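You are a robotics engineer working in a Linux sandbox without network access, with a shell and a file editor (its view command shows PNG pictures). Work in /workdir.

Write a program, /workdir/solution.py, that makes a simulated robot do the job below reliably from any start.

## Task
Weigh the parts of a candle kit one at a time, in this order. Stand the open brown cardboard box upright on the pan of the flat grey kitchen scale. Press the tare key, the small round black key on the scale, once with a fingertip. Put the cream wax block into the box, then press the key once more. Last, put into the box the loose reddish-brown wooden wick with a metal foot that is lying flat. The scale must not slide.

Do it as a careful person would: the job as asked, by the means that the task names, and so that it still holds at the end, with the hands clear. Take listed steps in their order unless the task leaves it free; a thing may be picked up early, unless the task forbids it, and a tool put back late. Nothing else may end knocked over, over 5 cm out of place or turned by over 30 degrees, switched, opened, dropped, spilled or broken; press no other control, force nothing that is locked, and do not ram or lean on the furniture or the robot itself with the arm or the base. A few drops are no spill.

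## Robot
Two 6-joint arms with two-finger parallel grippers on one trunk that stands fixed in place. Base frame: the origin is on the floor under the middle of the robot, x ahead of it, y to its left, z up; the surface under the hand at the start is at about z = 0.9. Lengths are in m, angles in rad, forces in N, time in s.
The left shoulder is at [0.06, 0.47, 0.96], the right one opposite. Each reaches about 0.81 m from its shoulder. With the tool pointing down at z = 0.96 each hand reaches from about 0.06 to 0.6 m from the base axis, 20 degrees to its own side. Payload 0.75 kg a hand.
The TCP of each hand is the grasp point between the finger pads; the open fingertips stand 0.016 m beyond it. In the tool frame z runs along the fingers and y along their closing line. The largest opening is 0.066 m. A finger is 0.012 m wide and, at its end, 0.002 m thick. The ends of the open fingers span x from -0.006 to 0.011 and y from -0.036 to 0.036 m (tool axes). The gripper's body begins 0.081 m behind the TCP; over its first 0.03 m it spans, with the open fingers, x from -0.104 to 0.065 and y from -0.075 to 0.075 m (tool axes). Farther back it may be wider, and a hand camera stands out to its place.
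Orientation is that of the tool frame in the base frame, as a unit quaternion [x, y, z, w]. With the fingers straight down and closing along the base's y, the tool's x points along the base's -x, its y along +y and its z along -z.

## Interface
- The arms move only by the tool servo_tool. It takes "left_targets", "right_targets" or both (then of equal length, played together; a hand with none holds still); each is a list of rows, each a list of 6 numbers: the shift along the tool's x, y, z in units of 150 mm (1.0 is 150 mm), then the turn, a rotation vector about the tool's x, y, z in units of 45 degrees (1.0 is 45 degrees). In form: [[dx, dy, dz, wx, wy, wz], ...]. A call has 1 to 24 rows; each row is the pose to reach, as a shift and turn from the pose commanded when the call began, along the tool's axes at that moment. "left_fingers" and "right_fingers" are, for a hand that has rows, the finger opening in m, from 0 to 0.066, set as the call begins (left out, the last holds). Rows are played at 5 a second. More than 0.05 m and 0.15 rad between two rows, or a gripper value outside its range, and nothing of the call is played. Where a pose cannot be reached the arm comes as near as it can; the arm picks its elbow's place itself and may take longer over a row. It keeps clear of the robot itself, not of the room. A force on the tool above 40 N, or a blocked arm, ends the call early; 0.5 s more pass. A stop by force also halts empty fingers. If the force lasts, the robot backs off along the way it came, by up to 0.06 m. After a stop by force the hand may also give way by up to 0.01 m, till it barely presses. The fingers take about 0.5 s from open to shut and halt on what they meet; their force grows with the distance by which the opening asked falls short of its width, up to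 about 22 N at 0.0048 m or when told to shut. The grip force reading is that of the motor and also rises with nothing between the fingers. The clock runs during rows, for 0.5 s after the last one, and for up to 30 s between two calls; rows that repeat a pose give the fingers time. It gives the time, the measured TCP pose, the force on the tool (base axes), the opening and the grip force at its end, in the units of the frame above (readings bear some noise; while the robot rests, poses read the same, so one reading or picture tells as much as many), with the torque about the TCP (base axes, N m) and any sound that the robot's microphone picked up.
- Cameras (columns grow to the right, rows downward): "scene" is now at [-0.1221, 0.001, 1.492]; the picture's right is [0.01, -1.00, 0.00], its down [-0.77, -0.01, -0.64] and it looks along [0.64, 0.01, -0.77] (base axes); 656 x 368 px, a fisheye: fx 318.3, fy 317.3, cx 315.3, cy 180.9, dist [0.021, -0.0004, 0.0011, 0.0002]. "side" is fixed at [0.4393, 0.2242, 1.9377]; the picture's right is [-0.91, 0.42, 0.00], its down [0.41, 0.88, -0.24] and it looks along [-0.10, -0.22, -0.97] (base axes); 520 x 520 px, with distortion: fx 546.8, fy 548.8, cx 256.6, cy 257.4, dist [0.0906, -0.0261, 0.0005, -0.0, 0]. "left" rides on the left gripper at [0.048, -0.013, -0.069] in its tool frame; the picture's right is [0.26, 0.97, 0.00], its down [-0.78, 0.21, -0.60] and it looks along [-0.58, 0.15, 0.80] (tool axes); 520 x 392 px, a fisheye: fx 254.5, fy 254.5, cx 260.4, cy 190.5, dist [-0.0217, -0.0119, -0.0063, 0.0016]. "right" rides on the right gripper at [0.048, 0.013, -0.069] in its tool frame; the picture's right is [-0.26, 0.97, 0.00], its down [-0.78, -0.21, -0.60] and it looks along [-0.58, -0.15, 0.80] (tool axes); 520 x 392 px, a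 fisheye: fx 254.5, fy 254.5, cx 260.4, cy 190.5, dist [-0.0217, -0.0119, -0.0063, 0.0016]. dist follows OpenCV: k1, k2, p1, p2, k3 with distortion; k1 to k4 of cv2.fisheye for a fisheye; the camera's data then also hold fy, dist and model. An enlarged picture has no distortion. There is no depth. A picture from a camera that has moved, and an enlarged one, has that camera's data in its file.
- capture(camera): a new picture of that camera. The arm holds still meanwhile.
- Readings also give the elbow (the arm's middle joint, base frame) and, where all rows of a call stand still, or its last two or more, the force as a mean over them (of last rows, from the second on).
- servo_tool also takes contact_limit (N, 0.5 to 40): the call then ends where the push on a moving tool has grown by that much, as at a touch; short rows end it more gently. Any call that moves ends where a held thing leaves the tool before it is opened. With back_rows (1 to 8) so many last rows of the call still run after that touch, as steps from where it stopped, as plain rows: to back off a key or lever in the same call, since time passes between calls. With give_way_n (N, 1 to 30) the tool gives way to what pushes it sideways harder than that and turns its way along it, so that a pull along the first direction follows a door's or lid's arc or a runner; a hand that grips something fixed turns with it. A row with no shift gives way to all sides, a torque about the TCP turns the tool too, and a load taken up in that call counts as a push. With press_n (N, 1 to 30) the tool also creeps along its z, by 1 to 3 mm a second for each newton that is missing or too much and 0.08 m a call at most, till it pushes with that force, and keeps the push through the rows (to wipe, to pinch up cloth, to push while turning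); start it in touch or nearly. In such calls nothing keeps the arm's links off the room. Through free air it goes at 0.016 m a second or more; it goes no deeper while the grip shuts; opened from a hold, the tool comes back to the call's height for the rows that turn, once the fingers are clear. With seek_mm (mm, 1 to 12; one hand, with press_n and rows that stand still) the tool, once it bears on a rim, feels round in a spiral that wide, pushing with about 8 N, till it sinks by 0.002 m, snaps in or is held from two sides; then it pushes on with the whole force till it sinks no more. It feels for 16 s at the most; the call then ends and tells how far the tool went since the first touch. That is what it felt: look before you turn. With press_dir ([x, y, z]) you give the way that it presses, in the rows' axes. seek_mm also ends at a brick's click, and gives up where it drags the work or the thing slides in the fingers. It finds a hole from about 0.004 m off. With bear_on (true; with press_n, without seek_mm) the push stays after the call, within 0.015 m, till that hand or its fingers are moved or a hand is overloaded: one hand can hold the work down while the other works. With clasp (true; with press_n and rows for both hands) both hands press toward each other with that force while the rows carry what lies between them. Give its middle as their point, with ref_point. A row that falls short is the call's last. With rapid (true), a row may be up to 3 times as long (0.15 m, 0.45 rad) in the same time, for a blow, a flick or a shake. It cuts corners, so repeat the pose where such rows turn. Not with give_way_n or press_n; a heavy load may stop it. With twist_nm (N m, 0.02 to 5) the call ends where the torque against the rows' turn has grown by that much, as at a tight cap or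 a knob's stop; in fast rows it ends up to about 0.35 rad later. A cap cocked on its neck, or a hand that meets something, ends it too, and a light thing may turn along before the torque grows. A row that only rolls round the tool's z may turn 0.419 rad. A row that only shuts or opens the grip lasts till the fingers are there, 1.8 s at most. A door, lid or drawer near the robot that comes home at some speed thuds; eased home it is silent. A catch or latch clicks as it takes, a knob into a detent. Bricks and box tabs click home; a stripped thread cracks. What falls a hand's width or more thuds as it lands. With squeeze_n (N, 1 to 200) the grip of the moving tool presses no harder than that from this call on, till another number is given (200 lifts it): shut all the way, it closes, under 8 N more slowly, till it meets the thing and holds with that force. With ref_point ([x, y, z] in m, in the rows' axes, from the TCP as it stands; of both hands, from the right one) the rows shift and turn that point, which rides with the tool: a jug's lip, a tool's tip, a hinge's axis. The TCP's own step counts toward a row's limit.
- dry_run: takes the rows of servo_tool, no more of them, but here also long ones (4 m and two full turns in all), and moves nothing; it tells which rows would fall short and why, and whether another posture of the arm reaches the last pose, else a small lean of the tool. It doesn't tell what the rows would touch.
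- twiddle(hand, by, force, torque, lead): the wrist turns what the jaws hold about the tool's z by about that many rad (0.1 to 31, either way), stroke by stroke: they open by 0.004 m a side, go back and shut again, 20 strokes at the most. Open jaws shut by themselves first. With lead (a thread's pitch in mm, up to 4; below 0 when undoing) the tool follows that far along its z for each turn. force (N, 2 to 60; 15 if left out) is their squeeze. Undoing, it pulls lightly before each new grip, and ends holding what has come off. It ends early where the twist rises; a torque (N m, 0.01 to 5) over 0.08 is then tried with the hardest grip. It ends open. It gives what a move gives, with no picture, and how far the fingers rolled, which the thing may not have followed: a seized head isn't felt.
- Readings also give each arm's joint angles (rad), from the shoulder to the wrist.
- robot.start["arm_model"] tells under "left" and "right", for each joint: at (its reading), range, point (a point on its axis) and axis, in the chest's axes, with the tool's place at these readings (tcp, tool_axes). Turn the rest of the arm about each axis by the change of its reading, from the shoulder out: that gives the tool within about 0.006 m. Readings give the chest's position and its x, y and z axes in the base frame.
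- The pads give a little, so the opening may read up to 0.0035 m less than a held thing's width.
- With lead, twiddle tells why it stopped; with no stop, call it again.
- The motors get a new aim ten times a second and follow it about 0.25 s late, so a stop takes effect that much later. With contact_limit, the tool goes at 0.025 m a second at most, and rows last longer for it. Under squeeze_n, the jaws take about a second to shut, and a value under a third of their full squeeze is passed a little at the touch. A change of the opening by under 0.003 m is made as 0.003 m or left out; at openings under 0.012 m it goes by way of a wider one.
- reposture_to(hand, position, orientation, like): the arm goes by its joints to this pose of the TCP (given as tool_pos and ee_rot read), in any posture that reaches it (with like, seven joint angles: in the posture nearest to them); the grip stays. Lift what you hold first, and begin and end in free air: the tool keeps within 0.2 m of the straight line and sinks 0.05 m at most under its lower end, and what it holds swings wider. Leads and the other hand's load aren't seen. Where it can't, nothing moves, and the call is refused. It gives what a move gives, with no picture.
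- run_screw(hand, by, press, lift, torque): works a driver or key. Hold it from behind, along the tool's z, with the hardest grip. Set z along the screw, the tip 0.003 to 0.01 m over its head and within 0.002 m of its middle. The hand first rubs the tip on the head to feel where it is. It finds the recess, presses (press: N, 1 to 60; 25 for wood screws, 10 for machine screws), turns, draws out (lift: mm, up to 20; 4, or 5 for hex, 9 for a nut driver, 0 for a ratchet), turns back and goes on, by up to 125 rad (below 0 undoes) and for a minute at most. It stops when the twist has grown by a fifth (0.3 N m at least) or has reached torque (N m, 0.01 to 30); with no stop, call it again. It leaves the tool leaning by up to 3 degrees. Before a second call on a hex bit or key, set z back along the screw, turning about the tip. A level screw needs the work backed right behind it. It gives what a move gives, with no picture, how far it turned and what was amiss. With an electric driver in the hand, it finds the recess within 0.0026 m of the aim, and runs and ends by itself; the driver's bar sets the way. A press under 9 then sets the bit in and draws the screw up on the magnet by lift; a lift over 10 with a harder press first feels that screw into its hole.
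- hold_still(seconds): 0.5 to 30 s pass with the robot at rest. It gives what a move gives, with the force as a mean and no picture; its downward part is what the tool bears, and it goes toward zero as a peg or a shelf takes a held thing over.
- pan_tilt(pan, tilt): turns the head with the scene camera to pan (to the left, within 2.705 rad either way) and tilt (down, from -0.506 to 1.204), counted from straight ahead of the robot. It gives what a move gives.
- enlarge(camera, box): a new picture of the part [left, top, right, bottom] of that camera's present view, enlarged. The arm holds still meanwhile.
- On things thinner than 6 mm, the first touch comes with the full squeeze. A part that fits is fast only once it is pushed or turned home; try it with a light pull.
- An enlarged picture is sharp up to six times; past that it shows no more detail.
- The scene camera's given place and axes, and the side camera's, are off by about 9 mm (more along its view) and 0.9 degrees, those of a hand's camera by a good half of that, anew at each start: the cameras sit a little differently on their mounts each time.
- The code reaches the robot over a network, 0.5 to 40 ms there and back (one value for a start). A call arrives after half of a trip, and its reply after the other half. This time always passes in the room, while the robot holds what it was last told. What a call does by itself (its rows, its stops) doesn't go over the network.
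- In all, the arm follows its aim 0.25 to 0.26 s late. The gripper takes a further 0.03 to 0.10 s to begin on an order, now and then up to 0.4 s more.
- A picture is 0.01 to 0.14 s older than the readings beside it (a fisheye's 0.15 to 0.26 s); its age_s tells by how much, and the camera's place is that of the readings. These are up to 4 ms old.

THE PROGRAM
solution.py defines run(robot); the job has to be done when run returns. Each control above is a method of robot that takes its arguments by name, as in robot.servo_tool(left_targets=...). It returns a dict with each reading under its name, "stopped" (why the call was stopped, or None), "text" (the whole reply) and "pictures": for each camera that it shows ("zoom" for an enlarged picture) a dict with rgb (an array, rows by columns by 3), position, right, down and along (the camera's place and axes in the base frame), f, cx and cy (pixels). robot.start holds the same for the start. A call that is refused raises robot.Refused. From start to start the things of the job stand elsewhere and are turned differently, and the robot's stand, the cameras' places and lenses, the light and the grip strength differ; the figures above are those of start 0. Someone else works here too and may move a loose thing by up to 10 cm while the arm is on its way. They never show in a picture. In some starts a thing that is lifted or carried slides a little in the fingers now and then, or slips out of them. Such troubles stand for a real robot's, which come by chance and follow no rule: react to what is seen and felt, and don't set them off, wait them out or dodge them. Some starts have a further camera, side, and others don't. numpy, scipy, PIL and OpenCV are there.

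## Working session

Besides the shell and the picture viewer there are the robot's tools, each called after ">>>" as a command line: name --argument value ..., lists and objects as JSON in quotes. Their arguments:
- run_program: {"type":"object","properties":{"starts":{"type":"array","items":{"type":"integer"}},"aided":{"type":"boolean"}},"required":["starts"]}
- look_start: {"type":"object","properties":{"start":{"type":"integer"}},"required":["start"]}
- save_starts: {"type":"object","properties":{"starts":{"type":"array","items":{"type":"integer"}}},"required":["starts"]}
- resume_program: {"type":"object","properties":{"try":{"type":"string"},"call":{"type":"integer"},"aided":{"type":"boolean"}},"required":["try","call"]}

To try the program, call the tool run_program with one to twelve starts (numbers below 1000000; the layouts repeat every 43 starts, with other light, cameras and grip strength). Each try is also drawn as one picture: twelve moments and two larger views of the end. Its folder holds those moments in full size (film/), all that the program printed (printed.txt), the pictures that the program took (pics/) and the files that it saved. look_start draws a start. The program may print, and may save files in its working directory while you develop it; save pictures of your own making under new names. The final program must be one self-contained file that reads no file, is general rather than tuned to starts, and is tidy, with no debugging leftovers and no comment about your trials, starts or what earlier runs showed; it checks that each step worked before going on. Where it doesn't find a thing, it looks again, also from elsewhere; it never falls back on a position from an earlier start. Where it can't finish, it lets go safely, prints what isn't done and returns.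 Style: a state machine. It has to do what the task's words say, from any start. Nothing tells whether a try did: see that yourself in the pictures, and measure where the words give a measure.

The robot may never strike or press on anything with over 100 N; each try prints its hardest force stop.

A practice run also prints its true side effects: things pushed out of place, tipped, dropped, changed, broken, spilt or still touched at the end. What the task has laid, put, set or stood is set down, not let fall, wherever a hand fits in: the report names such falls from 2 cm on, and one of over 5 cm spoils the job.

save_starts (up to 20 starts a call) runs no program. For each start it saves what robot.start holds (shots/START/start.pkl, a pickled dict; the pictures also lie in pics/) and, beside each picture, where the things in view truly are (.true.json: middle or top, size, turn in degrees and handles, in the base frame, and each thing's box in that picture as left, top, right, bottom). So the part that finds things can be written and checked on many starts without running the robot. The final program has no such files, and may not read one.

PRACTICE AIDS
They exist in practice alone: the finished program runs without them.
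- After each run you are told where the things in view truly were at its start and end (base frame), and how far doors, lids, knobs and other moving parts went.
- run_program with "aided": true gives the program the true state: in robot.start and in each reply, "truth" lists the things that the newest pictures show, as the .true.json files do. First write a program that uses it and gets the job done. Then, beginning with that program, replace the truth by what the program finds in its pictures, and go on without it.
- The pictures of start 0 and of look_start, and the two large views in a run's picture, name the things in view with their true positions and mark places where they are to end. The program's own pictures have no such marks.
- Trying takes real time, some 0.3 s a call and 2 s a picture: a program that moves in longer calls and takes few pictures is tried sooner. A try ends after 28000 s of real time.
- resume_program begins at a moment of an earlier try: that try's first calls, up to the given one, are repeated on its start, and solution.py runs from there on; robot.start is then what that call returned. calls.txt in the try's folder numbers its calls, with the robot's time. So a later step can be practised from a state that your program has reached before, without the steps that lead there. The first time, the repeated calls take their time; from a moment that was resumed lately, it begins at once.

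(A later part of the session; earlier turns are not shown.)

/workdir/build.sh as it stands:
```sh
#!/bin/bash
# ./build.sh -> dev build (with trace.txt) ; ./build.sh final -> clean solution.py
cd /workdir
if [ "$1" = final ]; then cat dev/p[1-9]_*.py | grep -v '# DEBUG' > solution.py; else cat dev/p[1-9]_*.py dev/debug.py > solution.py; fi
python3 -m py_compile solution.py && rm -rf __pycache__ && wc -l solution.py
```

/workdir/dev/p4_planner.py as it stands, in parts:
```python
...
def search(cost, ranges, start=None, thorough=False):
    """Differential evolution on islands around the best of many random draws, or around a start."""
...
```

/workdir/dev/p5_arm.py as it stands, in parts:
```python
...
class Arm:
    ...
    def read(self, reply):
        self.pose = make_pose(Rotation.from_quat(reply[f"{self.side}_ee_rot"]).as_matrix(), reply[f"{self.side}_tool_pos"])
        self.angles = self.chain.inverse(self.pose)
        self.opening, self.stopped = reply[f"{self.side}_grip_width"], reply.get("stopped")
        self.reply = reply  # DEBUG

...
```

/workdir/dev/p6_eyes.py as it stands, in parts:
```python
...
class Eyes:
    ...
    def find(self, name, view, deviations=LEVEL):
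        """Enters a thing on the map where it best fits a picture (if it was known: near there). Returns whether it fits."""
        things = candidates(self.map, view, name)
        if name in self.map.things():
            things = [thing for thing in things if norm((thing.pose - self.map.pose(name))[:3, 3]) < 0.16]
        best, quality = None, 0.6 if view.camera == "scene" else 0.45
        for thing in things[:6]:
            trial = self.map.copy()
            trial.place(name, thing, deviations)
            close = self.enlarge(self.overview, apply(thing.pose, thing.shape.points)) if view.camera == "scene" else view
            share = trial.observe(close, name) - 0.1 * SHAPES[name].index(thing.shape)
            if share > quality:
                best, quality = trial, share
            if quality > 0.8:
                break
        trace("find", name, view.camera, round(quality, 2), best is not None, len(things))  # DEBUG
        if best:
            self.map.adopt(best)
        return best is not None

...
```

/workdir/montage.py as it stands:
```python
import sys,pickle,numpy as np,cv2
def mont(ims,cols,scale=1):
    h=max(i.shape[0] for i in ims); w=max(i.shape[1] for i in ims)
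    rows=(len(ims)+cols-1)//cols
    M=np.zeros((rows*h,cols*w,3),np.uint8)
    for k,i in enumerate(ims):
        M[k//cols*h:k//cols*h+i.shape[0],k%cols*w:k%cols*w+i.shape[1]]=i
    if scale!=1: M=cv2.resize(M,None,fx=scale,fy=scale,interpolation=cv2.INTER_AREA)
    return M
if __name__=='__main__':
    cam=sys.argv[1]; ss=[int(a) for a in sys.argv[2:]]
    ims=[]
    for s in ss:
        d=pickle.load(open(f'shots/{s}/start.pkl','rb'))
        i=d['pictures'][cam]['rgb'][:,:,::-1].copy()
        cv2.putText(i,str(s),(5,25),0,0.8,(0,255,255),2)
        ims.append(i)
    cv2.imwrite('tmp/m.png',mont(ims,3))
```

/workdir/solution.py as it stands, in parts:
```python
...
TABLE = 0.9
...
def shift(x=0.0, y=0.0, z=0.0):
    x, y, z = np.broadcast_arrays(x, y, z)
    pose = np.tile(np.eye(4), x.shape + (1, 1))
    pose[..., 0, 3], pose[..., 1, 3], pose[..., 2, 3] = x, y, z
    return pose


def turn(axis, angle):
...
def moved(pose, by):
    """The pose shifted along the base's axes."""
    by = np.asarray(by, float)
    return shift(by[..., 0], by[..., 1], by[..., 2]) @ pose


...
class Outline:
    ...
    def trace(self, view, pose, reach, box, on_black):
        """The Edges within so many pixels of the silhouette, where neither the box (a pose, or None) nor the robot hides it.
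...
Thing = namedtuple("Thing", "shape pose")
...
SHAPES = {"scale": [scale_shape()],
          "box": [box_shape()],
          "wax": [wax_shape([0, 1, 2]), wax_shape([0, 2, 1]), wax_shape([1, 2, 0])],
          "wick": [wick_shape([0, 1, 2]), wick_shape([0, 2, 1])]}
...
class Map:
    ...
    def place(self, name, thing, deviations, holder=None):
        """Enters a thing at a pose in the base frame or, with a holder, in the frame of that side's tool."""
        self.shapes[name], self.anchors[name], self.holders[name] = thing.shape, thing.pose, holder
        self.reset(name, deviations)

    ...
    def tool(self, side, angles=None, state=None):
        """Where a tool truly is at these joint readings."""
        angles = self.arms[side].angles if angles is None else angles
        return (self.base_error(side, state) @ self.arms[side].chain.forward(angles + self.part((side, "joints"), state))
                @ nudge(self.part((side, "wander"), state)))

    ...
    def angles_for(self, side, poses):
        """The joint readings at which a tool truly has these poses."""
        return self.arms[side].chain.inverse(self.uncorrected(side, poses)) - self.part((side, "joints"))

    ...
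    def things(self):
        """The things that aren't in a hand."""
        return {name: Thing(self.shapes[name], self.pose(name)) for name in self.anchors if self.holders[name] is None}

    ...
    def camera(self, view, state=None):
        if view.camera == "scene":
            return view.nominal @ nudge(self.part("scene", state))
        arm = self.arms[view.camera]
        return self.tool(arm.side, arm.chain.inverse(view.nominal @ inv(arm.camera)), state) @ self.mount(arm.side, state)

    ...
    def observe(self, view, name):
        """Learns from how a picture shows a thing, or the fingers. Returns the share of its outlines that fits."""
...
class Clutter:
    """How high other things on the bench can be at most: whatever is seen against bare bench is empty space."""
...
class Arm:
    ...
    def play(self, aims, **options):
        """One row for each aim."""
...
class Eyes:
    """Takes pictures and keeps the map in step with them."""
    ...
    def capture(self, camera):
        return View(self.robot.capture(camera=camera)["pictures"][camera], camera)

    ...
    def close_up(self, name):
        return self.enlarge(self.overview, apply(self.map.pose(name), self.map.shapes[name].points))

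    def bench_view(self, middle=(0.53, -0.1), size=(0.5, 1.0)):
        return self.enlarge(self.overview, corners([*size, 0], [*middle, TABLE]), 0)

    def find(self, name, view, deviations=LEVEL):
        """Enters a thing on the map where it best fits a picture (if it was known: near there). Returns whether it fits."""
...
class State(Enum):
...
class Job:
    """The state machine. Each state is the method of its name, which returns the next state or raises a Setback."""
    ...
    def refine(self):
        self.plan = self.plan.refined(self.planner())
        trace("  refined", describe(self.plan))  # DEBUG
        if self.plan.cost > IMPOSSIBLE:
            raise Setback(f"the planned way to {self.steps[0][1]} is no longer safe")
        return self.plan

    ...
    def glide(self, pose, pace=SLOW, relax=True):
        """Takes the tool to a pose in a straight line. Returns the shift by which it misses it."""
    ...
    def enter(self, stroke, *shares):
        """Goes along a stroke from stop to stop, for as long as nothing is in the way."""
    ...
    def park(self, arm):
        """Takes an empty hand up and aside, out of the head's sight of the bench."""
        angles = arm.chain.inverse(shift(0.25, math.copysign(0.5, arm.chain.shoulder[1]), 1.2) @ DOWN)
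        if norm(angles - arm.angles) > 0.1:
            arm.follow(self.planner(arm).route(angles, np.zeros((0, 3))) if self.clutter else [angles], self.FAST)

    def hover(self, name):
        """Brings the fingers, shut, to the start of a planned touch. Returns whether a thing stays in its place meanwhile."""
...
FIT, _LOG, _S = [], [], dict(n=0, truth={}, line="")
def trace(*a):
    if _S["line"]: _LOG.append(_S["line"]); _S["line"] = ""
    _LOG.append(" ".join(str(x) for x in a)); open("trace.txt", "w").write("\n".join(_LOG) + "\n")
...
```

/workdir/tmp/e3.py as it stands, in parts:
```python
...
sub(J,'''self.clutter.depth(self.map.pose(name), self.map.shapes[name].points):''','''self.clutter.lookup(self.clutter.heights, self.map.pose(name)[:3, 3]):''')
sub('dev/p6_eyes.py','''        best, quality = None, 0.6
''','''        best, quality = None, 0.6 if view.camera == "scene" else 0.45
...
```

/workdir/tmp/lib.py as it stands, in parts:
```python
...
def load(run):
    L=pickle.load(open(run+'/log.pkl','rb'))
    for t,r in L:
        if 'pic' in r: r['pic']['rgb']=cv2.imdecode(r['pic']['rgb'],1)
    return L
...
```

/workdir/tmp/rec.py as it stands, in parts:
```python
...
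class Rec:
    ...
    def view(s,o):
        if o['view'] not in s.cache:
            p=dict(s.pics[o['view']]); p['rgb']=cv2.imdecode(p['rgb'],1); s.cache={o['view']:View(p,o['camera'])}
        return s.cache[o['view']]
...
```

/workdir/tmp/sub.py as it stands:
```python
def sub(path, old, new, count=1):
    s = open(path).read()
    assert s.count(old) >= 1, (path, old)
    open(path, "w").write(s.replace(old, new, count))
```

View /workdir/runs/021_start99/film.png

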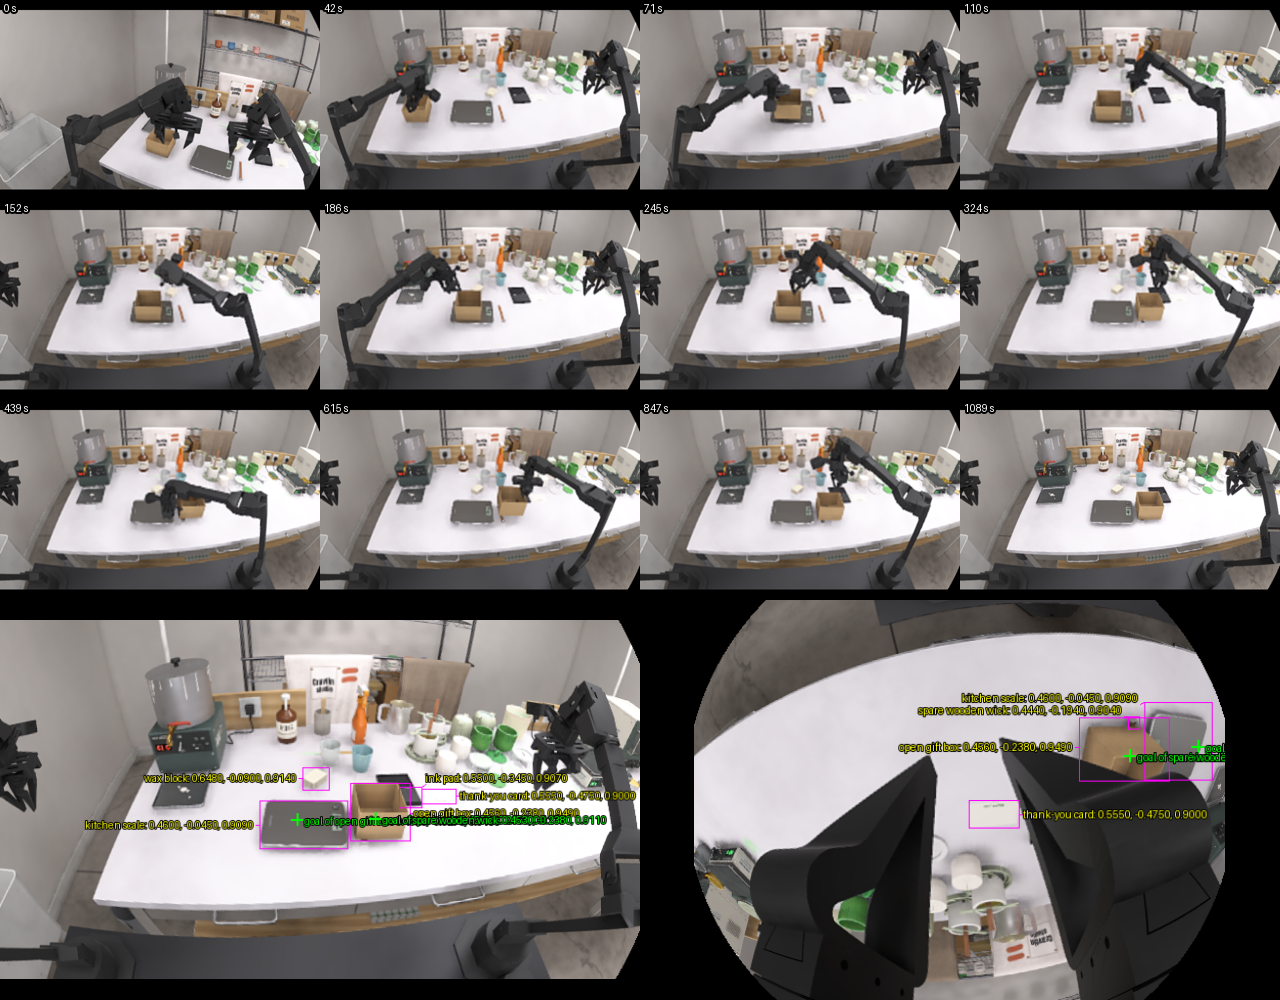

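```bash
cd /workdir; cat tmp/lib.py | head -40; cat > /tmp/e.py <<'EOF'
exec(open('/workdir/tmp/sub.py').read())
sub('dev/p6_eyes.py','0.6 if view.camera == "scene" else 0.45','0.6 if view.camera == "scene" or name == "scale" else 0.45')
EOF
python3 /tmp/e.py; python3 - <<'EOF'
import json
print(open('/workdir/shots/0/pics/000_scene.true.json').read()[:1500])
EOF
```

```text
import sys,glob,pickle,time,json,os
sys.path.insert(0,'.'); FIT=[]
for f in sorted(glob.glob('dev/p[1-4]*.py')): exec(open(f).read())
from montage import mont
np.set_printoptions(precision=2,suppress=True,linewidth=200)
def true_things(T):
    th={t['name']:t for t in T}; out={}
    for k,n,z,dy in(('box','open gift box',.9,0),('scale','kitchen scale',.9,0),('wax','wax block',.914,0),('wick','spare wooden wick',.904,90)):
        if n in th: out[k]=shift(*th[n]['centre'][:2],z)@turn('z',math.radians(th[n]['yaw']+dy))@turn('y',.053*(k=='wick'))
    return out
def load(run):
    L=pickle.load(open(run+'/log.pkl','rb'))
    for t,r in L:
        if 'pic' in r: r['pic']['rgb']=cv2.imdecode(r['pic']['rgb'],1)
    return L
DATA=sorted(glob.glob('runs/00[67]_*'))
heading=lambda T: math.atan2(T[1,0],T[0,0])
wrap=lambda a,p=2*math.pi:(a+p/2)%p-p/2
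{"time_s": 0.0, "things": [{"name": "open gift box", "centre": [0.44, 0.272, 0.945], "size": [0.125, 0.125, 0.09], "yaw": -117.0, "tilt": 0, "foot_top_z": [0.9, 0.99], "box": [173, 116, 248, 184]}, {"name": "kitchen scale pan", "top": [0.538, -0.023, 0.918], "size": [0.146, 0.14], "yaw": -82.0}, {"name": "kitchen scale tare button", "centre": [0.443, -0.093, 0.919], "handles": [[0.443, -0.093, 0.921]], "moves": "slides", "axis": [0.0, 0.0, -1.0], "now": -0.0, "shut_open": [0.0, 0.002]}, {"name": "wax block", "centre": [0.612, -0.212, 0.914], "size": [0.07, 0.05, 0.028], "yaw": -26.0, "tilt": 0, "foot_top_z": [0.9, 0.928], "box": [377, 104, 401, 129]}, {"name": "spare wooden wick", "centre": [0.444, -0.2, 0.904], "size": [0.019, 0.015, 0.127], "yaw": -90.0, "tilt": 93, "foot_top_z": [0.893, 0.915], "box": [388, 143, 401, 178]}, {"name": "kitchen scale", "centre": [0.52, -0.026, 0.909], "size": [0.17, 0.22, 0.018], "yaw": -82.0, "tilt": 0, "foot_top_z": [0.9, 0.918], "box": [293, 108, 365, 168]}, {"name": "thank-you card", "centre": [0.555, -0.475, 0.9], "size": [0.1, 0.065, 0.0], "yaw": -96.0, "tilt": 0, "foot_top_z": [0.9, 0.9], "box": [457, 127, 490, 145]}, {"name": "ink pad", "centre": [0.549, -0.345, 0.907], "size": [0.11, 0.072, 0.014], "yaw": -90.0, "tilt": 0, "foot_top_z": [0.9, 0.914], "box": [415, 122, 456, 144]}, {"name": "mould drawer", "centre": [0.453, -0.46, 0.775], "handles": [[0.236, -0.46, 0.79]], "moves": "slides", "axis": [-1.0, 0.0, 0.0], "now": 0.0, "shut_
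```

```bash
cd /workdir; cat > dev/x_resume.py <<'EOF'


# dev only: resume with the things taken from the truth; SKIP steps are done
SKIP = 2
def _survey(self):
    for arm in self.arms.values():
        self.park(arm)
    self.eyes = Eyes(self.robot, self.map)
    view = self.eyes.bench_view()
    th = _S["truth"]
    t = th["kitchen scale"]
    self.map.place("scale", Thing(SHAPES["scale"][0], shift(*t["centre"][:2], TABLE) @ turn("z", math.radians(t["yaw"]))), Eyes.LEVEL)
    self.map.observe(self.eyes.close_up("scale"), "scale")
    for name in ("box", "wax", "wick"):
        self.eyes.find(name, view)
    self.clutter = Clutter(view, self.map.camera(view), self.map.things().values())
    self.steps = self.steps[SKIP:]
    return State.NEXT_STEP
Job.survey = _survey
EOF
./build.sh; cat dev/x_resume.py >> solution.py
```

```text
1805 solution.py
```

>>> resume_program --try "runs/020_start99" --call 87 --aided true

```text
start 99: the program ran to its end; ended at 474 s after 87 calls; force stops 0; side effects: none; picture: runs/022_start99/film.png
truly, at the start (base frame, m): open gift box middle [0.471, 0.246, 0.945], turned -92.0 degrees; kitchen scale pan top [0.461, -0.028, 0.918], turned -6.0 degrees; kitchen scale tare button middle [0.506, -0.137, 0.919], slid to -0.0 (shut 0.0, open 0.002); wax block middle [0.611, -0.173, 0.914], turned 143.0 degrees; spare wooden wick middle [0.444, -0.2, 0.904], turned -90.0 degrees; kitchen scale middle [0.459, -0.046, 0.909], turned -6.0 degrees; wick drawer middle [0.453, 0.12, 0.775], slid to 0.0 (shut 0.0, open 0.36)
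truly, at the end (base frame, m): open gift box middle [0.46, -0.028, 0.963], turned 174.0 degrees; kitchen scale pan top [0.461, -0.028, 0.918], turned -5.0 degrees; kitchen scale tare button middle [0.506, -0.137, 0.919], slid to -0.0 (shut 0.0, open 0.002); wax block middle [0.649, -0.089, 0.914], turned 135.0 degrees; spare wooden wick middle [0.444, -0.2, 0.904], turned -90.0 degrees; kitchen scale middle [0.459, -0.046, 0.909], turned -5.0 degrees; thank-you card middle [0.555, -0.475, 0.9], turned -96.0 degrees; ink pad middle [0.549, -0.345, 0.907], turned -90.0 degrees
truly, parts that move: kitchen scale tare button slides from 0 (shut) to 2 (open) mm: -0 at the start, -0 to -0 on the way, -0 at the end; wick drawer slides from 0 (shut) to 360 (open) mm: 0 at the start, 0 to 0 on the way, 0 at the end; ink pad lid turns from 0 (shut) to 180 (open) degrees: 180 at the start, 180 to 180 on the way, 180 at the end; small spray bottle trigger turns from 0 (shut) to 20 (open) degrees: -0 at the start, -0 to -0 on the way, -0 at the end; fragrance pump slides from 0 (shut) to 13 (open) mm: -0 at the start, -0 to -0 on the way, -0 at the end; wax tap turns from 0 (shut) to 90 (open) degrees: 0 at the start, 0 to 0 on the way, 0 at the end; melter heat dial turns from 0 (shut) to 180 (open) degrees: 0 at the start, 0 to 0 on the way, 0 at the end; mould drawer slides from 0 (shut) to 360 (open) mm: 0 at the start, 0 to 0 on the way, 0 at the end
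Setback in GRASP: the planned way to put the wax into the box is no longer safe
Setback in APPROACH: there is no safe way to put the wax into the box
Setback in APPROACH: there is no safe way to put the wax into the box
Setback in APPROACH: there is no safe way to put the wax into the box
Setback in APPROACH: there is no safe way to put the wax into the box
Not done: put the wax into the box
Not done: tare the wax
Not done: put the wick into the box
```

```bash
cd /workdir; cat runs/022_start99/trace.txt | cut -c1-220 | head -120
```

```text
== SURVEY box
    #5 scene: scale 0.72 e[1,-1,0] |
    #6 scene: box 0.96 e[-3,0,0] |
find box scene 0.96 True 1
    #7 scene: wax 0.00[[(39,78,112)],14,0.07] |
find wax scene 0.6 False 1
    #8 scene: wick 0.98 e[-4,0,0] |
find wick scene 0.98 True 2
== NEXT_STEP wax
== SEARCH wax
    #10 scene: wax 0.00[[(39,78,112)],22,0.09] |
find wax scene 0.6 False 1
    #11 scene: wax 0.00[[(35,69,108)],17,0.15] |
find wax scene 0.6 False 1
  plan right cost 0.3 look tilt 30 0.032 0.084 1.906 0.267
    #14 right: box 1.00 | scale 1.00 | wick 1.00 | shift 15
  in_box wax right 0
find wax right 0.45 False 0
find wax right 0.45 False 0
find wax scene 0.6 False 0
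find wax scene 0.6 False 0
find wax scene 0.6 False 0
find wax scene 0.6 False 0
find wax scene 0.6 False 0
find wax scene 0.6 False 0
find wax scene 0.6 False 0
find wax scene 0.6 False 0
  plan right cost 0.1 look tilt 25 0.104 0.013 -3.135 0.277
    #20 right: box 1.00 | scale 1.00 | wick 1.00 | shift 4
  in_box wax right 0
    #20 right: wax 0.83 e[-4,-3,0] |
find wax right 0.83 True 3
== NEXT_STEP wax
  box on pan [9.3 7.1] 0.128334340651768
== APPROACH wax
  direct right cost 26.9 take tilt 47 put tilt 33 fall 12 1.349 -0.016 0.017 0.788 -0.281 0.35 -0.101 -0. 0.004 0.001 -3.491 -0.102 0.334 -0.156 onward 1.7
  else right cost 26.9 take tilt 47 put tilt 33 fall 12 1.349 -0.016 0.017 0.788 -0.281 0.35 -0.101 -0. 0.004 0.001 -3.491 -0.102 0.334 -0.156 drag 5.0
  plan right cost 5.0 press tilt 42 DRAG -0.063 0.728 -1.111 0.003 0.332 0.112 1.04 1.497 -0. 0.018 0.593 -0.065 0.037 -0.188
== DRAG wax
    #22 scene: wax 0.60 e[-2,-1,0] |
    #23 right: fingers 0.93 |
    #23 right: scale 1.00 | wax 1.00 | wick 1.00 | shift 3
  refined right cost 5.7 press tilt 44 DRAG -0.023 0.768 -1.358 0.07 0.323 0.119 1.033 1.469 0. 0.018 0.628 -0.076 0.045 -0.157
    #26 scene: wax 0.61 e[0,0,0] |
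    #27 right: fingers 0.63 |
    #27 right: wax 1.00 | shift 1
  refined right cost 5.8 press tilt 45 DRAG -0.059 0.786 -0.869 0.208 0.335 0.121 1.03 1.61 0.001 0.018 0.624 -0.076 0.039 -0.181
  glide 79 miss [1.5 1.  2.2] [-9.8, -6.2, -4.8]
  glide 105 miss [-0.9 -0.1  0.6] [-7.7, -5.5, -4.7]
== NEXT_STEP wax
== SEARCH wax
    #36 scene: wax 0.00[[(40,76,112)],32,0.27] |
find wax scene 0.6 False 1
    #37 scene: wax 0.00[[(34,67,106)],17,0.28] |
find wax scene 0.6 False 1
  plan right cost 0.3 look tilt 31 0.026 0.096 1.867 0.266
    #40 right: box 1.00 | shift 1
  in_box wax right 0
    #40 right: wax 0.85 e[-2,3,0] |
find wax right 0.85 True 3
== NEXT_STEP wax
  box on pan [9.3 7. ] 0.199243870259231
== APPROACH wax
  direct right cost 36.9 take tilt 50 put tilt 37 fall 13 1.967 -0.022 0.018 0.823 -0.349 0.35 0.057 -0.005 0.003 0.002 2.751 -0.056 0.388 -0.065 onward 2.3
  else right cost 36.9 take tilt 50 put tilt 37 fall 13 1.967 -0.022 0.018 0.823 -0.349 0.35 0.057 -0.005 0.003 0.002 2.751 -0.056 0.388 -0.065 drag 5.7
  plan right cost 5.7 press tilt 45 DRAG -0.045 0.793 -0.559 -0.028 0.322 0.119 1.052 1.267 -0. 0.018 0.646 -0.069 0.044 -0.096
== DRAG wax
    #42 scene: wax 0.59 e[0,2,0] |
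    #43 right: fingers 0.57 |
    #43 right: wax 1.00 | shift 1
  refined right cost 5.8 press tilt 45 DRAG -0.056 0.789 -0.875 0.02 0.335 0.119 1.035 1.168 -0.001 0.018 0.639 -0.075 0.047 -0.111
    #46 scene: wax 0.60 e[0,2,0] |
    #47 right: fingers 0.62 |
    #47 right: wax 1.00 | shift 1
  refined right cost 5.9 press tilt 46 DRAG -0.051 0.794 -0.867 0.003 0.325 0.12 1.033 1.173 -0.001 0.018 0.638 -0.076 0.047 -0.128
  glide 81 miss [ 1.   0.3 -1.4] [18.4, 11.9, 3.3]
  glide 103 miss [-1.4 -1.2 -0.6] [4.9, 1.2, -0.7]
== NEXT_STEP wax
== SEARCH wax
  MOVED 54 wax block [1. 1. 0.] tilt 0
    #55 scene: wax 0.00[[(38,76,112)],22,0.12] |
find wax scene 0.6 False 1
    #56 scene: wax 0.00[[(35,67,106)],17,0.2] |
find wax scene 0.6 False 1
  plan right cost 0.3 look tilt 31 0.025 0.097 1.866 0.266
    #59 right: box 1.00 | shift 0
  in_box wax right 0
    #59 right: wax 0.82 e[-2,3,0] |
find wax right 0.82 True 3
== NEXT_STEP wax
  box on pan [9.4 6.8] 0.3199043548670344
== APPROACH wax
  direct right cost 38.4 take tilt 51 put tilt 34 fall 16 1.983 -0.022 0.018 0.837 -0.35 0.35 -0.025 -0.005 0.002 0.001 -3.446 -0.09 0.484 -0.077 onward 1.9
  else right cost 35.4 take tilt 51 put tilt 51 RELAY 1.99 -0.023 0.018 0.838 -0.35 0.35 -0.007 0.414 -0.451 0. -1.299 -0.001 0.002 -0.005 drag 5.7
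  plan right cost 5.7 press tilt 46 DRAG -0.044 0.801 -0.565 -0.024 0.318 0.119 1.052 1.04 -0. 0.018 0.642 -0.07 0.045 -0.097
== DRAG wax
    #61 scene: wax 0.60 e[0,1,0] |
    #62 right: fingers 0.60 |
    #62 right: wax 1.00 | shift 1
  refined right cost 5.9 press tilt 46 DRAG -0.057 0.805 -0.562 0.05 0.317 0.121 1.032 1.034 -0.001 0.018 0.638 -0.07 0.046 -0.11
    #65 scene: wax 0.60 e[0,1,0] |
    #66 right: fingers 0.54 |
    #66 right: wax 1.00 | shift 2
  refined right cost 6.0 press tilt 47 DRAG -0.043 0.819 -0.548 0.055 0.32 0.122 1.031 1.057 -0.001 0.018 0.644 -0.076 0.048 -0.14
  glide 84 miss [1.6 1.9 1.4] [10.6, 8.2, 2.4]
  glide 106 miss [-1. -1. -3.] [-2.7, -0.6, -4.2]
== NEXT_STEP wax
== SEARCH wax
    #74 scene: wax 0.00[[(38,76,112)],22,0.1] |
find wax scene 0.6 False 1
    #75 scene: wax 0.00[[(34,66,106)],17,0.23] |
find wax scene 0.6 False 1
  plan right cost 0.3 look tilt 31 0.023 0.097 1.86 0.266
    #78 right: box 1.00 | shift 0
  in_box wax right 0
    #78 right: wax 0.88 e[-1,2,0] |
find wax right 0.88 True 3
== NEXT_STEP wax
  box on pan [9.5 6.7] 0.4036019527666641
== APPROACH wax
```

```bash
cd /workdir; python3 - <<'EOF'
import pickle,numpy as np
s,m=pickle.load(open('runs/022_start99/moves.pkl','rb'))
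for i,(a,r) in enumerate(m[:22]):
    k=[x for x in a if 'targets' in x][0]; side=k.split('_')[0]
    print(i,side,len(a[k]),r['time'],np.round(r[side+'_tool_pos'],4),r[side+'_wrist_force'],r.get('stopped'))
EOF
ls runs/022_start99/film | head -20
```

```text
0 right 24 164.1 [ 0.2454 -0.5034  1.1969] [0.2, -1.6, 0.0] None
1 right 24 174.3 [ 0.4435 -0.0524  1.1185] [-15.6, -16.0, -10.9] None
2 right 1 175.1 [ 0.4434 -0.0525  1.1184] [2.7, 3.6, 1.1] None
3 right 15 181.9 [ 0.4584 -0.2726  1.1122] [2.3, 2.1, -0.1] None
4 right 15 215.5 [ 0.5872 -0.1399  1.0681] [-4.5, -1.3, -4.8] None
5 right 4 218.2 [ 0.5872 -0.1398  1.0719] [-11.4, -7.4, -7.2] None
6 right 9 221.7 [ 0.6243 -0.1148  1.0245] [19.1, 12.2, 5.3] None
7 right 24 228.3 [ 0.6462 -0.0941  0.9541] [-14.6, -9.7, 0.1] None
8 right 4 229.6 [ 0.6458 -0.0944  0.9533] [-9.8, -6.2, -4.8] None
9 right 24 235.1 [ 0.5904 -0.1793  0.924 ] [10.9, 6.4, -6.0] None
10 right 7 237.0 [ 0.5799 -0.1954  0.9249] [-3.0, -1.1, -3.9] None
11 right 21 241.9 [ 0.5624 -0.2171  1.0273] [-7.7, -5.5, -4.7] None
12 right 5 243.4 [ 0.5627 -0.2195  1.0521] [-1.9, -0.2, -3.2] None
13 right 20 248.1 [ 0.2475 -0.5031  1.192 ] [-0.9, -1.4, -4.4] None
14 right 24 255.8 [ 0.4463 -0.0558  1.1034] [-16.0, -17.7, -11.9] None
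15 right 2 256.7 [ 0.4465 -0.056   1.104 ] [-9.5, -8.8, -9.9] None
16 right 23 291.9 [ 0.5868 -0.1254  1.0704] [-8.0, -5.7, -7.3] None
17 right 4 293.6 [ 0.5868 -0.1253  1.0716] [-6.9, -4.7, -6.4] None
18 right 9 296.9 [ 0.6255 -0.1096  1.0284] [-3.8, -2.5, -3.7] None
19 right 19 302.4 [ 0.646  -0.0944  0.9497] [18.4, 11.9, 3.3] None
20 right 24 307.8 [ 0.5909 -0.1765  0.927 ] [16.4, 10.0, -2.3] None
21 right 7 309.7 [ 0.5816 -0.1941  0.9275] [0.9, 0.2, -2.3] None
00_157s.png
01_165s.png
02_215s.png
03_228s.png
04_242s.png
05_256s.png
06_308s.png
07_328s.png
08_365s.png
09_386s.png
10_473s.png
11_474s.png
```

```bash
cd /workdir; cat > dev/x_drag.py <<'EOF'


def _drag(self):
    name, arm = self.name, self.arm
    if not self.hover(name):
        return State.APPROACH
    self.enter(self.refine().press, 0)
    c, pull = self.plan.contact, self.plan.pull
    def show(tag):
        trace("  x", tag, (self.map.tool(arm.side) - c)[:3, 3] * 1000, arm.reply[arm.side + "_wrist_force"])
    self.glide(c, relax=False); show("contact")
    path = self.map.angles_for(arm.side, moved(c, np.arange(0, 0.0201, 0.004)[:, None] * [0, 0, -1]))
    for step in np.diff(path, axis=0):
        arm.play(np.tile(arm.aim + step, (3, 1))); show("down")
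    self.eyes.capture(arm.side)
    path = self.map.angles_for(arm.side, moved(c, np.linspace(0, 0.6, 7)[:, None] * pull))
    for step in np.diff(path, axis=0):
        arm.play(arm.aim + step * np.array([.33, .67, 1, 1, 1])[:, None]); show("pull")
        self.eyes.capture(arm.side)
    self.glide(moved(self.map.tool(arm.side), [0, 0, 0.05]))
    self.eyes.capture(arm.side)
    return State.END
Job.drag = _drag
EOF
./build.sh; cat dev/x_resume.py dev/x_drag.py >> solution.py
```

```text
1805 solution.py
```

>>> resume_program --try "runs/020_start99" --call 87 --aided true

```text
start 99: the program ran to its end; ended at 248 s after 52 calls; force stops 0; side effects: none; picture: runs/023_start99/film.png
truly, at the start (base frame, m): open gift box middle [0.471, 0.246, 0.945], turned -92.0 degrees; kitchen scale pan top [0.461, -0.028, 0.918], turned -6.0 degrees; kitchen scale tare button middle [0.506, -0.137, 0.919], slid to -0.0 (shut 0.0, open 0.002); wax block middle [0.611, -0.173, 0.914], turned 143.0 degrees; spare wooden wick middle [0.444, -0.2, 0.904], turned -90.0 degrees; kitchen scale middle [0.459, -0.046, 0.909], turned -6.0 degrees; wick drawer middle [0.453, 0.12, 0.775], slid to 0.0 (shut 0.0, open 0.36)
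truly, at the end (base frame, m): open gift box middle [0.46, -0.028, 0.963], turned 174.0 degrees; kitchen scale pan top [0.461, -0.028, 0.918], turned -5.0 degrees; kitchen scale tare button middle [0.506, -0.137, 0.919], slid to -0.0 (shut 0.0, open 0.002); wax block middle [0.648, -0.09, 0.914], turned 135.0 degrees; spare wooden wick middle [0.444, -0.2, 0.904], turned -90.0 degrees; kitchen scale middle [0.459, -0.046, 0.909], turned -5.0 degrees; mixing cup middle [0.71, -0.25, 0.938], turned -90.0 degrees; mixing cup middle [0.75, -0.15, 0.938], turned -90.0 degrees; ink pad lid middle [0.622, -0.345, 0.903], turned to 180.0 degrees (shut 0.0, open 180.0); ink pad middle [0.549, -0.345, 0.907], turned -90.0 degrees; stirring stick middle [0.81, -0.16, 0.901], turned 0.0 degrees; small spray bottle trigger middle [0.859, -0.28, 1.08], turned to -0.0 degrees (shut 0.0, open 20.0); mould release spray middle [0.89, -0.28, 1.012], turned 0.0 degrees; thank-you card middle [0.555, -0.475, 0.9], turned -96.0 degrees; stirring stick middle [0.944, -0.148, 0.992], turned -97.0 degrees; fragrance bottle middle [0.92, -0.01, 0.971], turned -90.0 degrees
truly, parts that move: kitchen scale tare button slides from 0 (shut) to 2 (open) mm: -0 at the start, -0 to -0 on the way, -0 at the end; wick drawer slides from 0 (shut) to 360 (open) mm: 0 at the start, 0 to 0 on the way, 0 at the end; ink pad lid turns from 0 (shut) to 180 (open) degrees: 180 at the start, 180 to 180 on the way, 180 at the end; small spray bottle trigger turns from 0 (shut) to 20 (open) degrees: -0 at the start, -0 to -0 on the way, -0 at the end; fragrance pump slides from 0 (shut) to 13 (open) mm: -0 at the start, -0 to -0 on the way, -0 at the end; wax tap turns from 0 (shut) to 90 (open) degrees: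 0 at the start, 0 to 0 on the way, 0 at the end; melter heat dial turns from 0 (shut) to 180 (open) degrees: 0 at the start, 0 to 0 on the way, 0 at the end; mould drawer slides from 0 (shut) to 360 (open) mm: 0 at the start, 0 to 0 on the way, 0 at the end
```

```bash
cd /workdir; tail -32 runs/023_start99/trace.txt | cut -c1-200; ls runs/023_start99/pics | tail -22
```

```text
find wax right 0.77 True 3
== NEXT_STEP wax
  box on pan [9.3 7.1] 0.14111503280955437
== APPROACH wax
  direct right cost 28.4 take tilt 48 put tilt 33 fall 12 0.214 0.017 0.018 -0.79 0.291 0.35 0.048 -0.001 0.004 0. -0.361 0.096 -0.342 -0.131 onward 2.6
  else right cost 28.4 take tilt 48 put tilt 33 fall 12 0.214 0.017 0.018 -0.79 0.291 0.35 0.048 -0.001 0.004 0. -0.361 0.096 -0.342 -0.131 drag 5.1
  plan right cost 5.1 press tilt 43 DRAG 0.14 0.758 0.034 -0.083 0.328 0.113 1.041 0.859 -0. 0.018 -0.579 0.071 0.035 -0.234
== DRAG wax
    #22 scene: wax 0.60 e[-2,0,0] |
    #23 right: fingers 0.65 |
    #23 right: box 1.00 | wax 1.00 | shift 2
  refined right cost 5.6 press tilt 45 DRAG 0.145 0.793 0.013 -0.039 0.336 0.117 1.035 0.931 0. 0.018 -0.605 0.078 0.039 -0.172
    #26 scene: wax 0.60 e[-1,0,0] |
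    #27 right: fingers 0.52 |
    #27 right: wax 1.00 | shift 2
  refined right cost 5.7 press tilt 46 DRAG 0.145 0.803 0.028 -0.014 0.326 0.118 1.037 0.988 0. 0.018 -0.621 0.077 0.043 -0.168
  glide 86 miss [-0.1  1.7  0.4] [1.4, 1.7, -0.9]
  glide 16 miss [2.  0.  2.6] [3.0, 2.0, 6.8]
  x contact [2.  0.  2.6] [3.0, 2.0, 6.8]
  x down [3.3 0.4 2.6] [10.6, 6.9, 10.2]
  x down [4.  0.6 2.5] [7.0, 4.4, 10.0]
  x down [5.3 1.3 2.3] [15.7, 10.2, 13.9]
  x down [5.7 1.3 2.2] [17.7, 9.8, 14.2]
  x down [6.4 1.4 2.1] [13.0, 8.4, 16.6]
  x pull [ 1.  -7.9  2.2] [16.7, 9.5, 16.2]
  x pull [ -5.8 -18.5   2.2] [15.3, 8.3, 14.9]
  x pull [-13.3 -29.6  -6.3] [7.4, 5.0, 9.5]
  x pull [-22.4 -38.9 -25.4] [20.7, 13.3, 3.9]
  x pull [-29.4 -47.9 -25.3] [18.8, 13.1, 4.4]
  x pull [-36.1 -58.3 -25.4] [18.6, 13.0, 4.8]
  glide 50 miss [-0.8  0.  -1. ] [6.0, 3.8, 1.3]
END
134_right.json
134_right.png
137_zoom.json
137_zoom.png
138_right.json
138_right.png
147_right.json
147_right.png
149_right.json
149_right.png
151_right.json
151_right.png
153_right.json
153_right.png
156_right.json
156_right.png
158_right.json
158_right.png
160_right.json
160_right.png
162_right.json
162_right.png
```

```bash
cd /workdir; python3 tmp/sm.py runs/01[3-9]_* runs/020_* 2>/dev/null | grep -o "^[0-9]*_start[0-9]*\|MOVED@[^]]*]" | awk '/^0/{r=$0;next}{print r,$0}' | awk '{s=$0; gsub(/.*\[/,"",s); gsub(/\]/,"",s); n=split(s,a," "); d=sqrt(a[1]^2+a[2]^2); if(d>25) print $0, d}'; cat tmp/mv_test.py; cat tmp/drag_test.py
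```

```text
import sys
a=sys.argv; __name__='x'; exec(open('tmp/plan_test.py').read())
what=a[1]
for s in map(int,a[2:]):
    M,C,arms=setup(s,what); rng=np.random.default_rng(s); T0=M.pose(what); sh=SHAPES[what][0]; out=[]
    while len(out)<4:
        d,b=rng.uniform(.05,.1),rng.uniform(0,2*math.pi); T=moved(T0,[d*math.cos(b),d*math.sin(b),0])@turn('z',rng.uniform(-.12,.12))
        P=Planner(M,C,arms['left'])
        if clearance(T,sh.points,P.others(what))<0.005: continue
        M.place(what,Thing(sh,T),np.ones(6))
        def build(pl,p): return pl.take(what,T,p)[0],{}
        r=min((Plan(Planner(M,C,x),build,Planner.GRIPS[what]) for x in arms.values() if norm(T[:3,3]-x.chain.shoulder)<.85),key=lambda p:p.cost)
        out.append(f"{r.cost:.0f}"+(f"@{T[0,3]:.3f},{T[1,3]:.3f},{math.degrees(heading(T)):.0f}" if r.cost>18 else ""))
    print(s,' '.join(out),flush=True)
import sys
a=sys.argv; __name__='x'; exec(open('tmp/plan_test.py').read())
for c in a[1:]:
    s,x,y,yaw=map(float,c.split(',')); M,C,arms=setup(int(s),'wax'); C.room[:]=1; t=time.time()
    M.place('wax',Thing(SHAPES['wax'][0],shift(x,y,.914)@turn('z',math.radians(yaw))),np.ones(6))
    p=best(M,C,arms,lambda P:P.plan_move('wax')); d=best(M,C,arms,lambda P:P.plan_drag('wax'))
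    print(c,'direct %.0f drag %.1f'%(p.cost,d.cost),d.arm.side,'tilt %.0f'%tilt(d.contact),d.pull*1000,'%.0fs'%(time.time()-t),flush=True)
```

```bash
cd /workdir; grep -H "MOVED" runs/0[01]*/trace.txt runs/020*/trace.txt 2>/dev/null | python3 -c "
import sys,re,math
for l in sys.stdin:
    v=[float(x) for x in re.search(r'\[(.*?)\]',l)[1].split()]
    if 25<math.hypot(v[0],v[1])<105 and abs(v[2])<1.5: print(l.strip())
" | cut -c1-150; cat tmp/plan_test.py | head -50
```

```text
runs/017_start126/trace.txt:  MOVED 47 open gift box [31. 19.  0.] tilt 0
runs/019_start91/trace.txt:  MOVED 15 open gift box [ 57. -12.   0.] tilt 0
runs/020_start105/trace.txt:  MOVED 15 open gift box [45. 48.  0.] tilt 0
runs/020_start99/trace.txt:  MOVED 85 wax block [37. 83.  0.] tilt 0
runs/020_start99/trace.txt:  MOVED 117 wax block [16. 37.  0.] tilt 0
exec(open('tmp/lib.py').read())
class A:
    def __init__(s,st,side):
        s.side=side; s.chain=Kinematics(st,side); s.body=body_points(-1 if side=='left' else 1); s.angles=np.zeros(6); s.opening=.066; s.shunned=[]
        p=st['pictures'][side]; s.camera=inv(make_pose(Rotation.from_quat(st[side+'_ee_rot']).as_matrix(),st[side+'_tool_pos']))@make_pose(np.column_stack([p['right'],p['down'],p['along']]),p['position'])
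class Free(Clutter):
    def __init__(s): s.heights=np.zeros(s.SHAPE); s.room=np.ones(s.SHAPE); s.room[:20]=0; s.room[45:]=0
def truth(s):
    T=[]
    for f in glob.glob(f'shots/{s}/pics/*.true.json'): T+=json.load(open(f))['things']
    return true_things(T)
def tilt(T): return math.degrees(math.acos(-T[2,2]))
def setup(s,what):
    st=pickle.load(open(f'shots/{s}/start.pkl','rb')); th=truth(s); arms={h:A(st,h) for h in('left','right')}; M=Map(arms); C=Free()
    put=lambda n,T: M.place(n,Thing(SHAPES[n][0],T),np.ones(6))
    for n in th: put(n,th[n])
    goal=Planner(M,C,arms['left']).box_goal()
    if what!='box': put('box',goal)
    if what=='wick': put('wax',goal@shift(z=.0165))
    return M,C,arms
def desc(p,M,what):
    o=f'{p.arm.side[0]} {p.cost:5.1f}'
    if hasattr(p,'take'): o+=f' take t{tilt(p.take.pose):3.0f} b{math.degrees(p.parameters[4]):3.0f} k{math.degrees(p.parameters[5]):3.0f} a{p.parameters[1]*1000:3.0f} d{p.parameters[2]*1000:3.0f}'
    o+=f' put t{tilt(p.put.pose):3.0f}'
    if hasattr(p,'fall'):
        c=clearance(p.put.along(0,.2,.45),finger_points(M.shapes[what].width+.005),[Thing(PIT,M.pose('box'))]).min(); cb=clearance(p.put.along(0,.2,.45),p.arm.body,[M.things()['box']]).min()
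        o+=f' sl{math.degrees(p.parameters[11]):3.0f} bk{math.degrees(p.parameters[12]):3.0f} fall{p.fall*1000:3.0f} c{c*1000:3.0f} cb{cb*1000:3.0f}'
    return o
def best(M,C,arms,make):
    plans=sorted((make(Planner(M,C,a)) for a in arms.values()),key=lambda p:p.cost)
    return min([p.improved(Planner(M,C,p.arm)) for p in plans if p.cost<1.5*plans[0].cost+1],key=lambda p:p.cost)
if __name__=='__main__':
  what=sys.argv[1]
  for s in map(int,sys.argv[2:]):
    M,C,arms=setup(s,what); t=time.time()
    if what=='key':
        p=best(M,C,arms,Planner.plan_press); print(s,f'{p.arm.side[0]} {p.cost:5.1f} t{tilt(p.contact):3.0f}'); continue
    p=best(M,C,arms,lambda P:P.plan_move(what)); o=f'{s:2d} '+desc(p,M,what)
    if p.cost>HARD:
        q=best(M,C,arms,lambda P:P.plan_onward(what)); r=best(M,C,arms,lambda P:P.plan_move(what,q))
        o+=f'\n      onward {desc(q,M,what)} | relay {desc(r,M,what)} at {r.rest[:2,3]}'
    print(o+f' {time.time()-t:.0f}s',flush=True)
```

```bash
cd /workdir; export OMP_NUM_THREADS=1 OPENBLAS_NUM_THREADS=1; (python3 tmp/mv_test.py wax $(seq 0 2 42) > tmp/mvA.txt 2>&1 &) ; timeout 560 python3 tmp/mv_test.py wax $(seq 1 2 41) > tmp/mvB.txt 2>&1; cat tmp/mvA.txt tmp/mvB.txt | sort -n
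```

```text
0 0 0 1 3
1 1 1 0 0
2 0 0 0 1
3 3 8 0 0
4 0 1 1 0
5 0 0 0 0
6 0 2 0 2
7 0 0 0 0
8 7 2 0 0
9 1 0 1 0
10 6 3 3 1
11 1 19@0.655,-0.145,112 24@0.661,-0.147,112 4
12 3 1 10 18@0.802,-0.181,-144
13 1 5 5 6
14 0 0 1 1
15 0 0 0 0
16 0 1 6 0
17 1 0 0 0
18 0 0 0 0
19 3 1 0 4
20 0 0 0 0
21 0 0 2 2
22 1 0 1 1
23 1 3 13 1
24 3 9 0 6
25 0 0 0 0
26 3 33@0.689,-0.196,-60 0 9
27 2 9 6 13
28 0 0 0 0
29 2 17 2 10
30 0 0 1 0
31 9 0 2 0
32 0 0 0 1
33 0 0 0 0
34 0 1 1 1
35 167@0.721,-0.130,102 41@0.702,-0.226,113 10 66@0.692,-0.177,110
36 0 0 0 1
37 3 7 312@0.799,-0.195,-90 68@0.740,-0.279,-83
38 0 0 0 0
39 0 0 0 0
40 0 0 2 1
41 1 2 0 1
42 0 0 0 0
```

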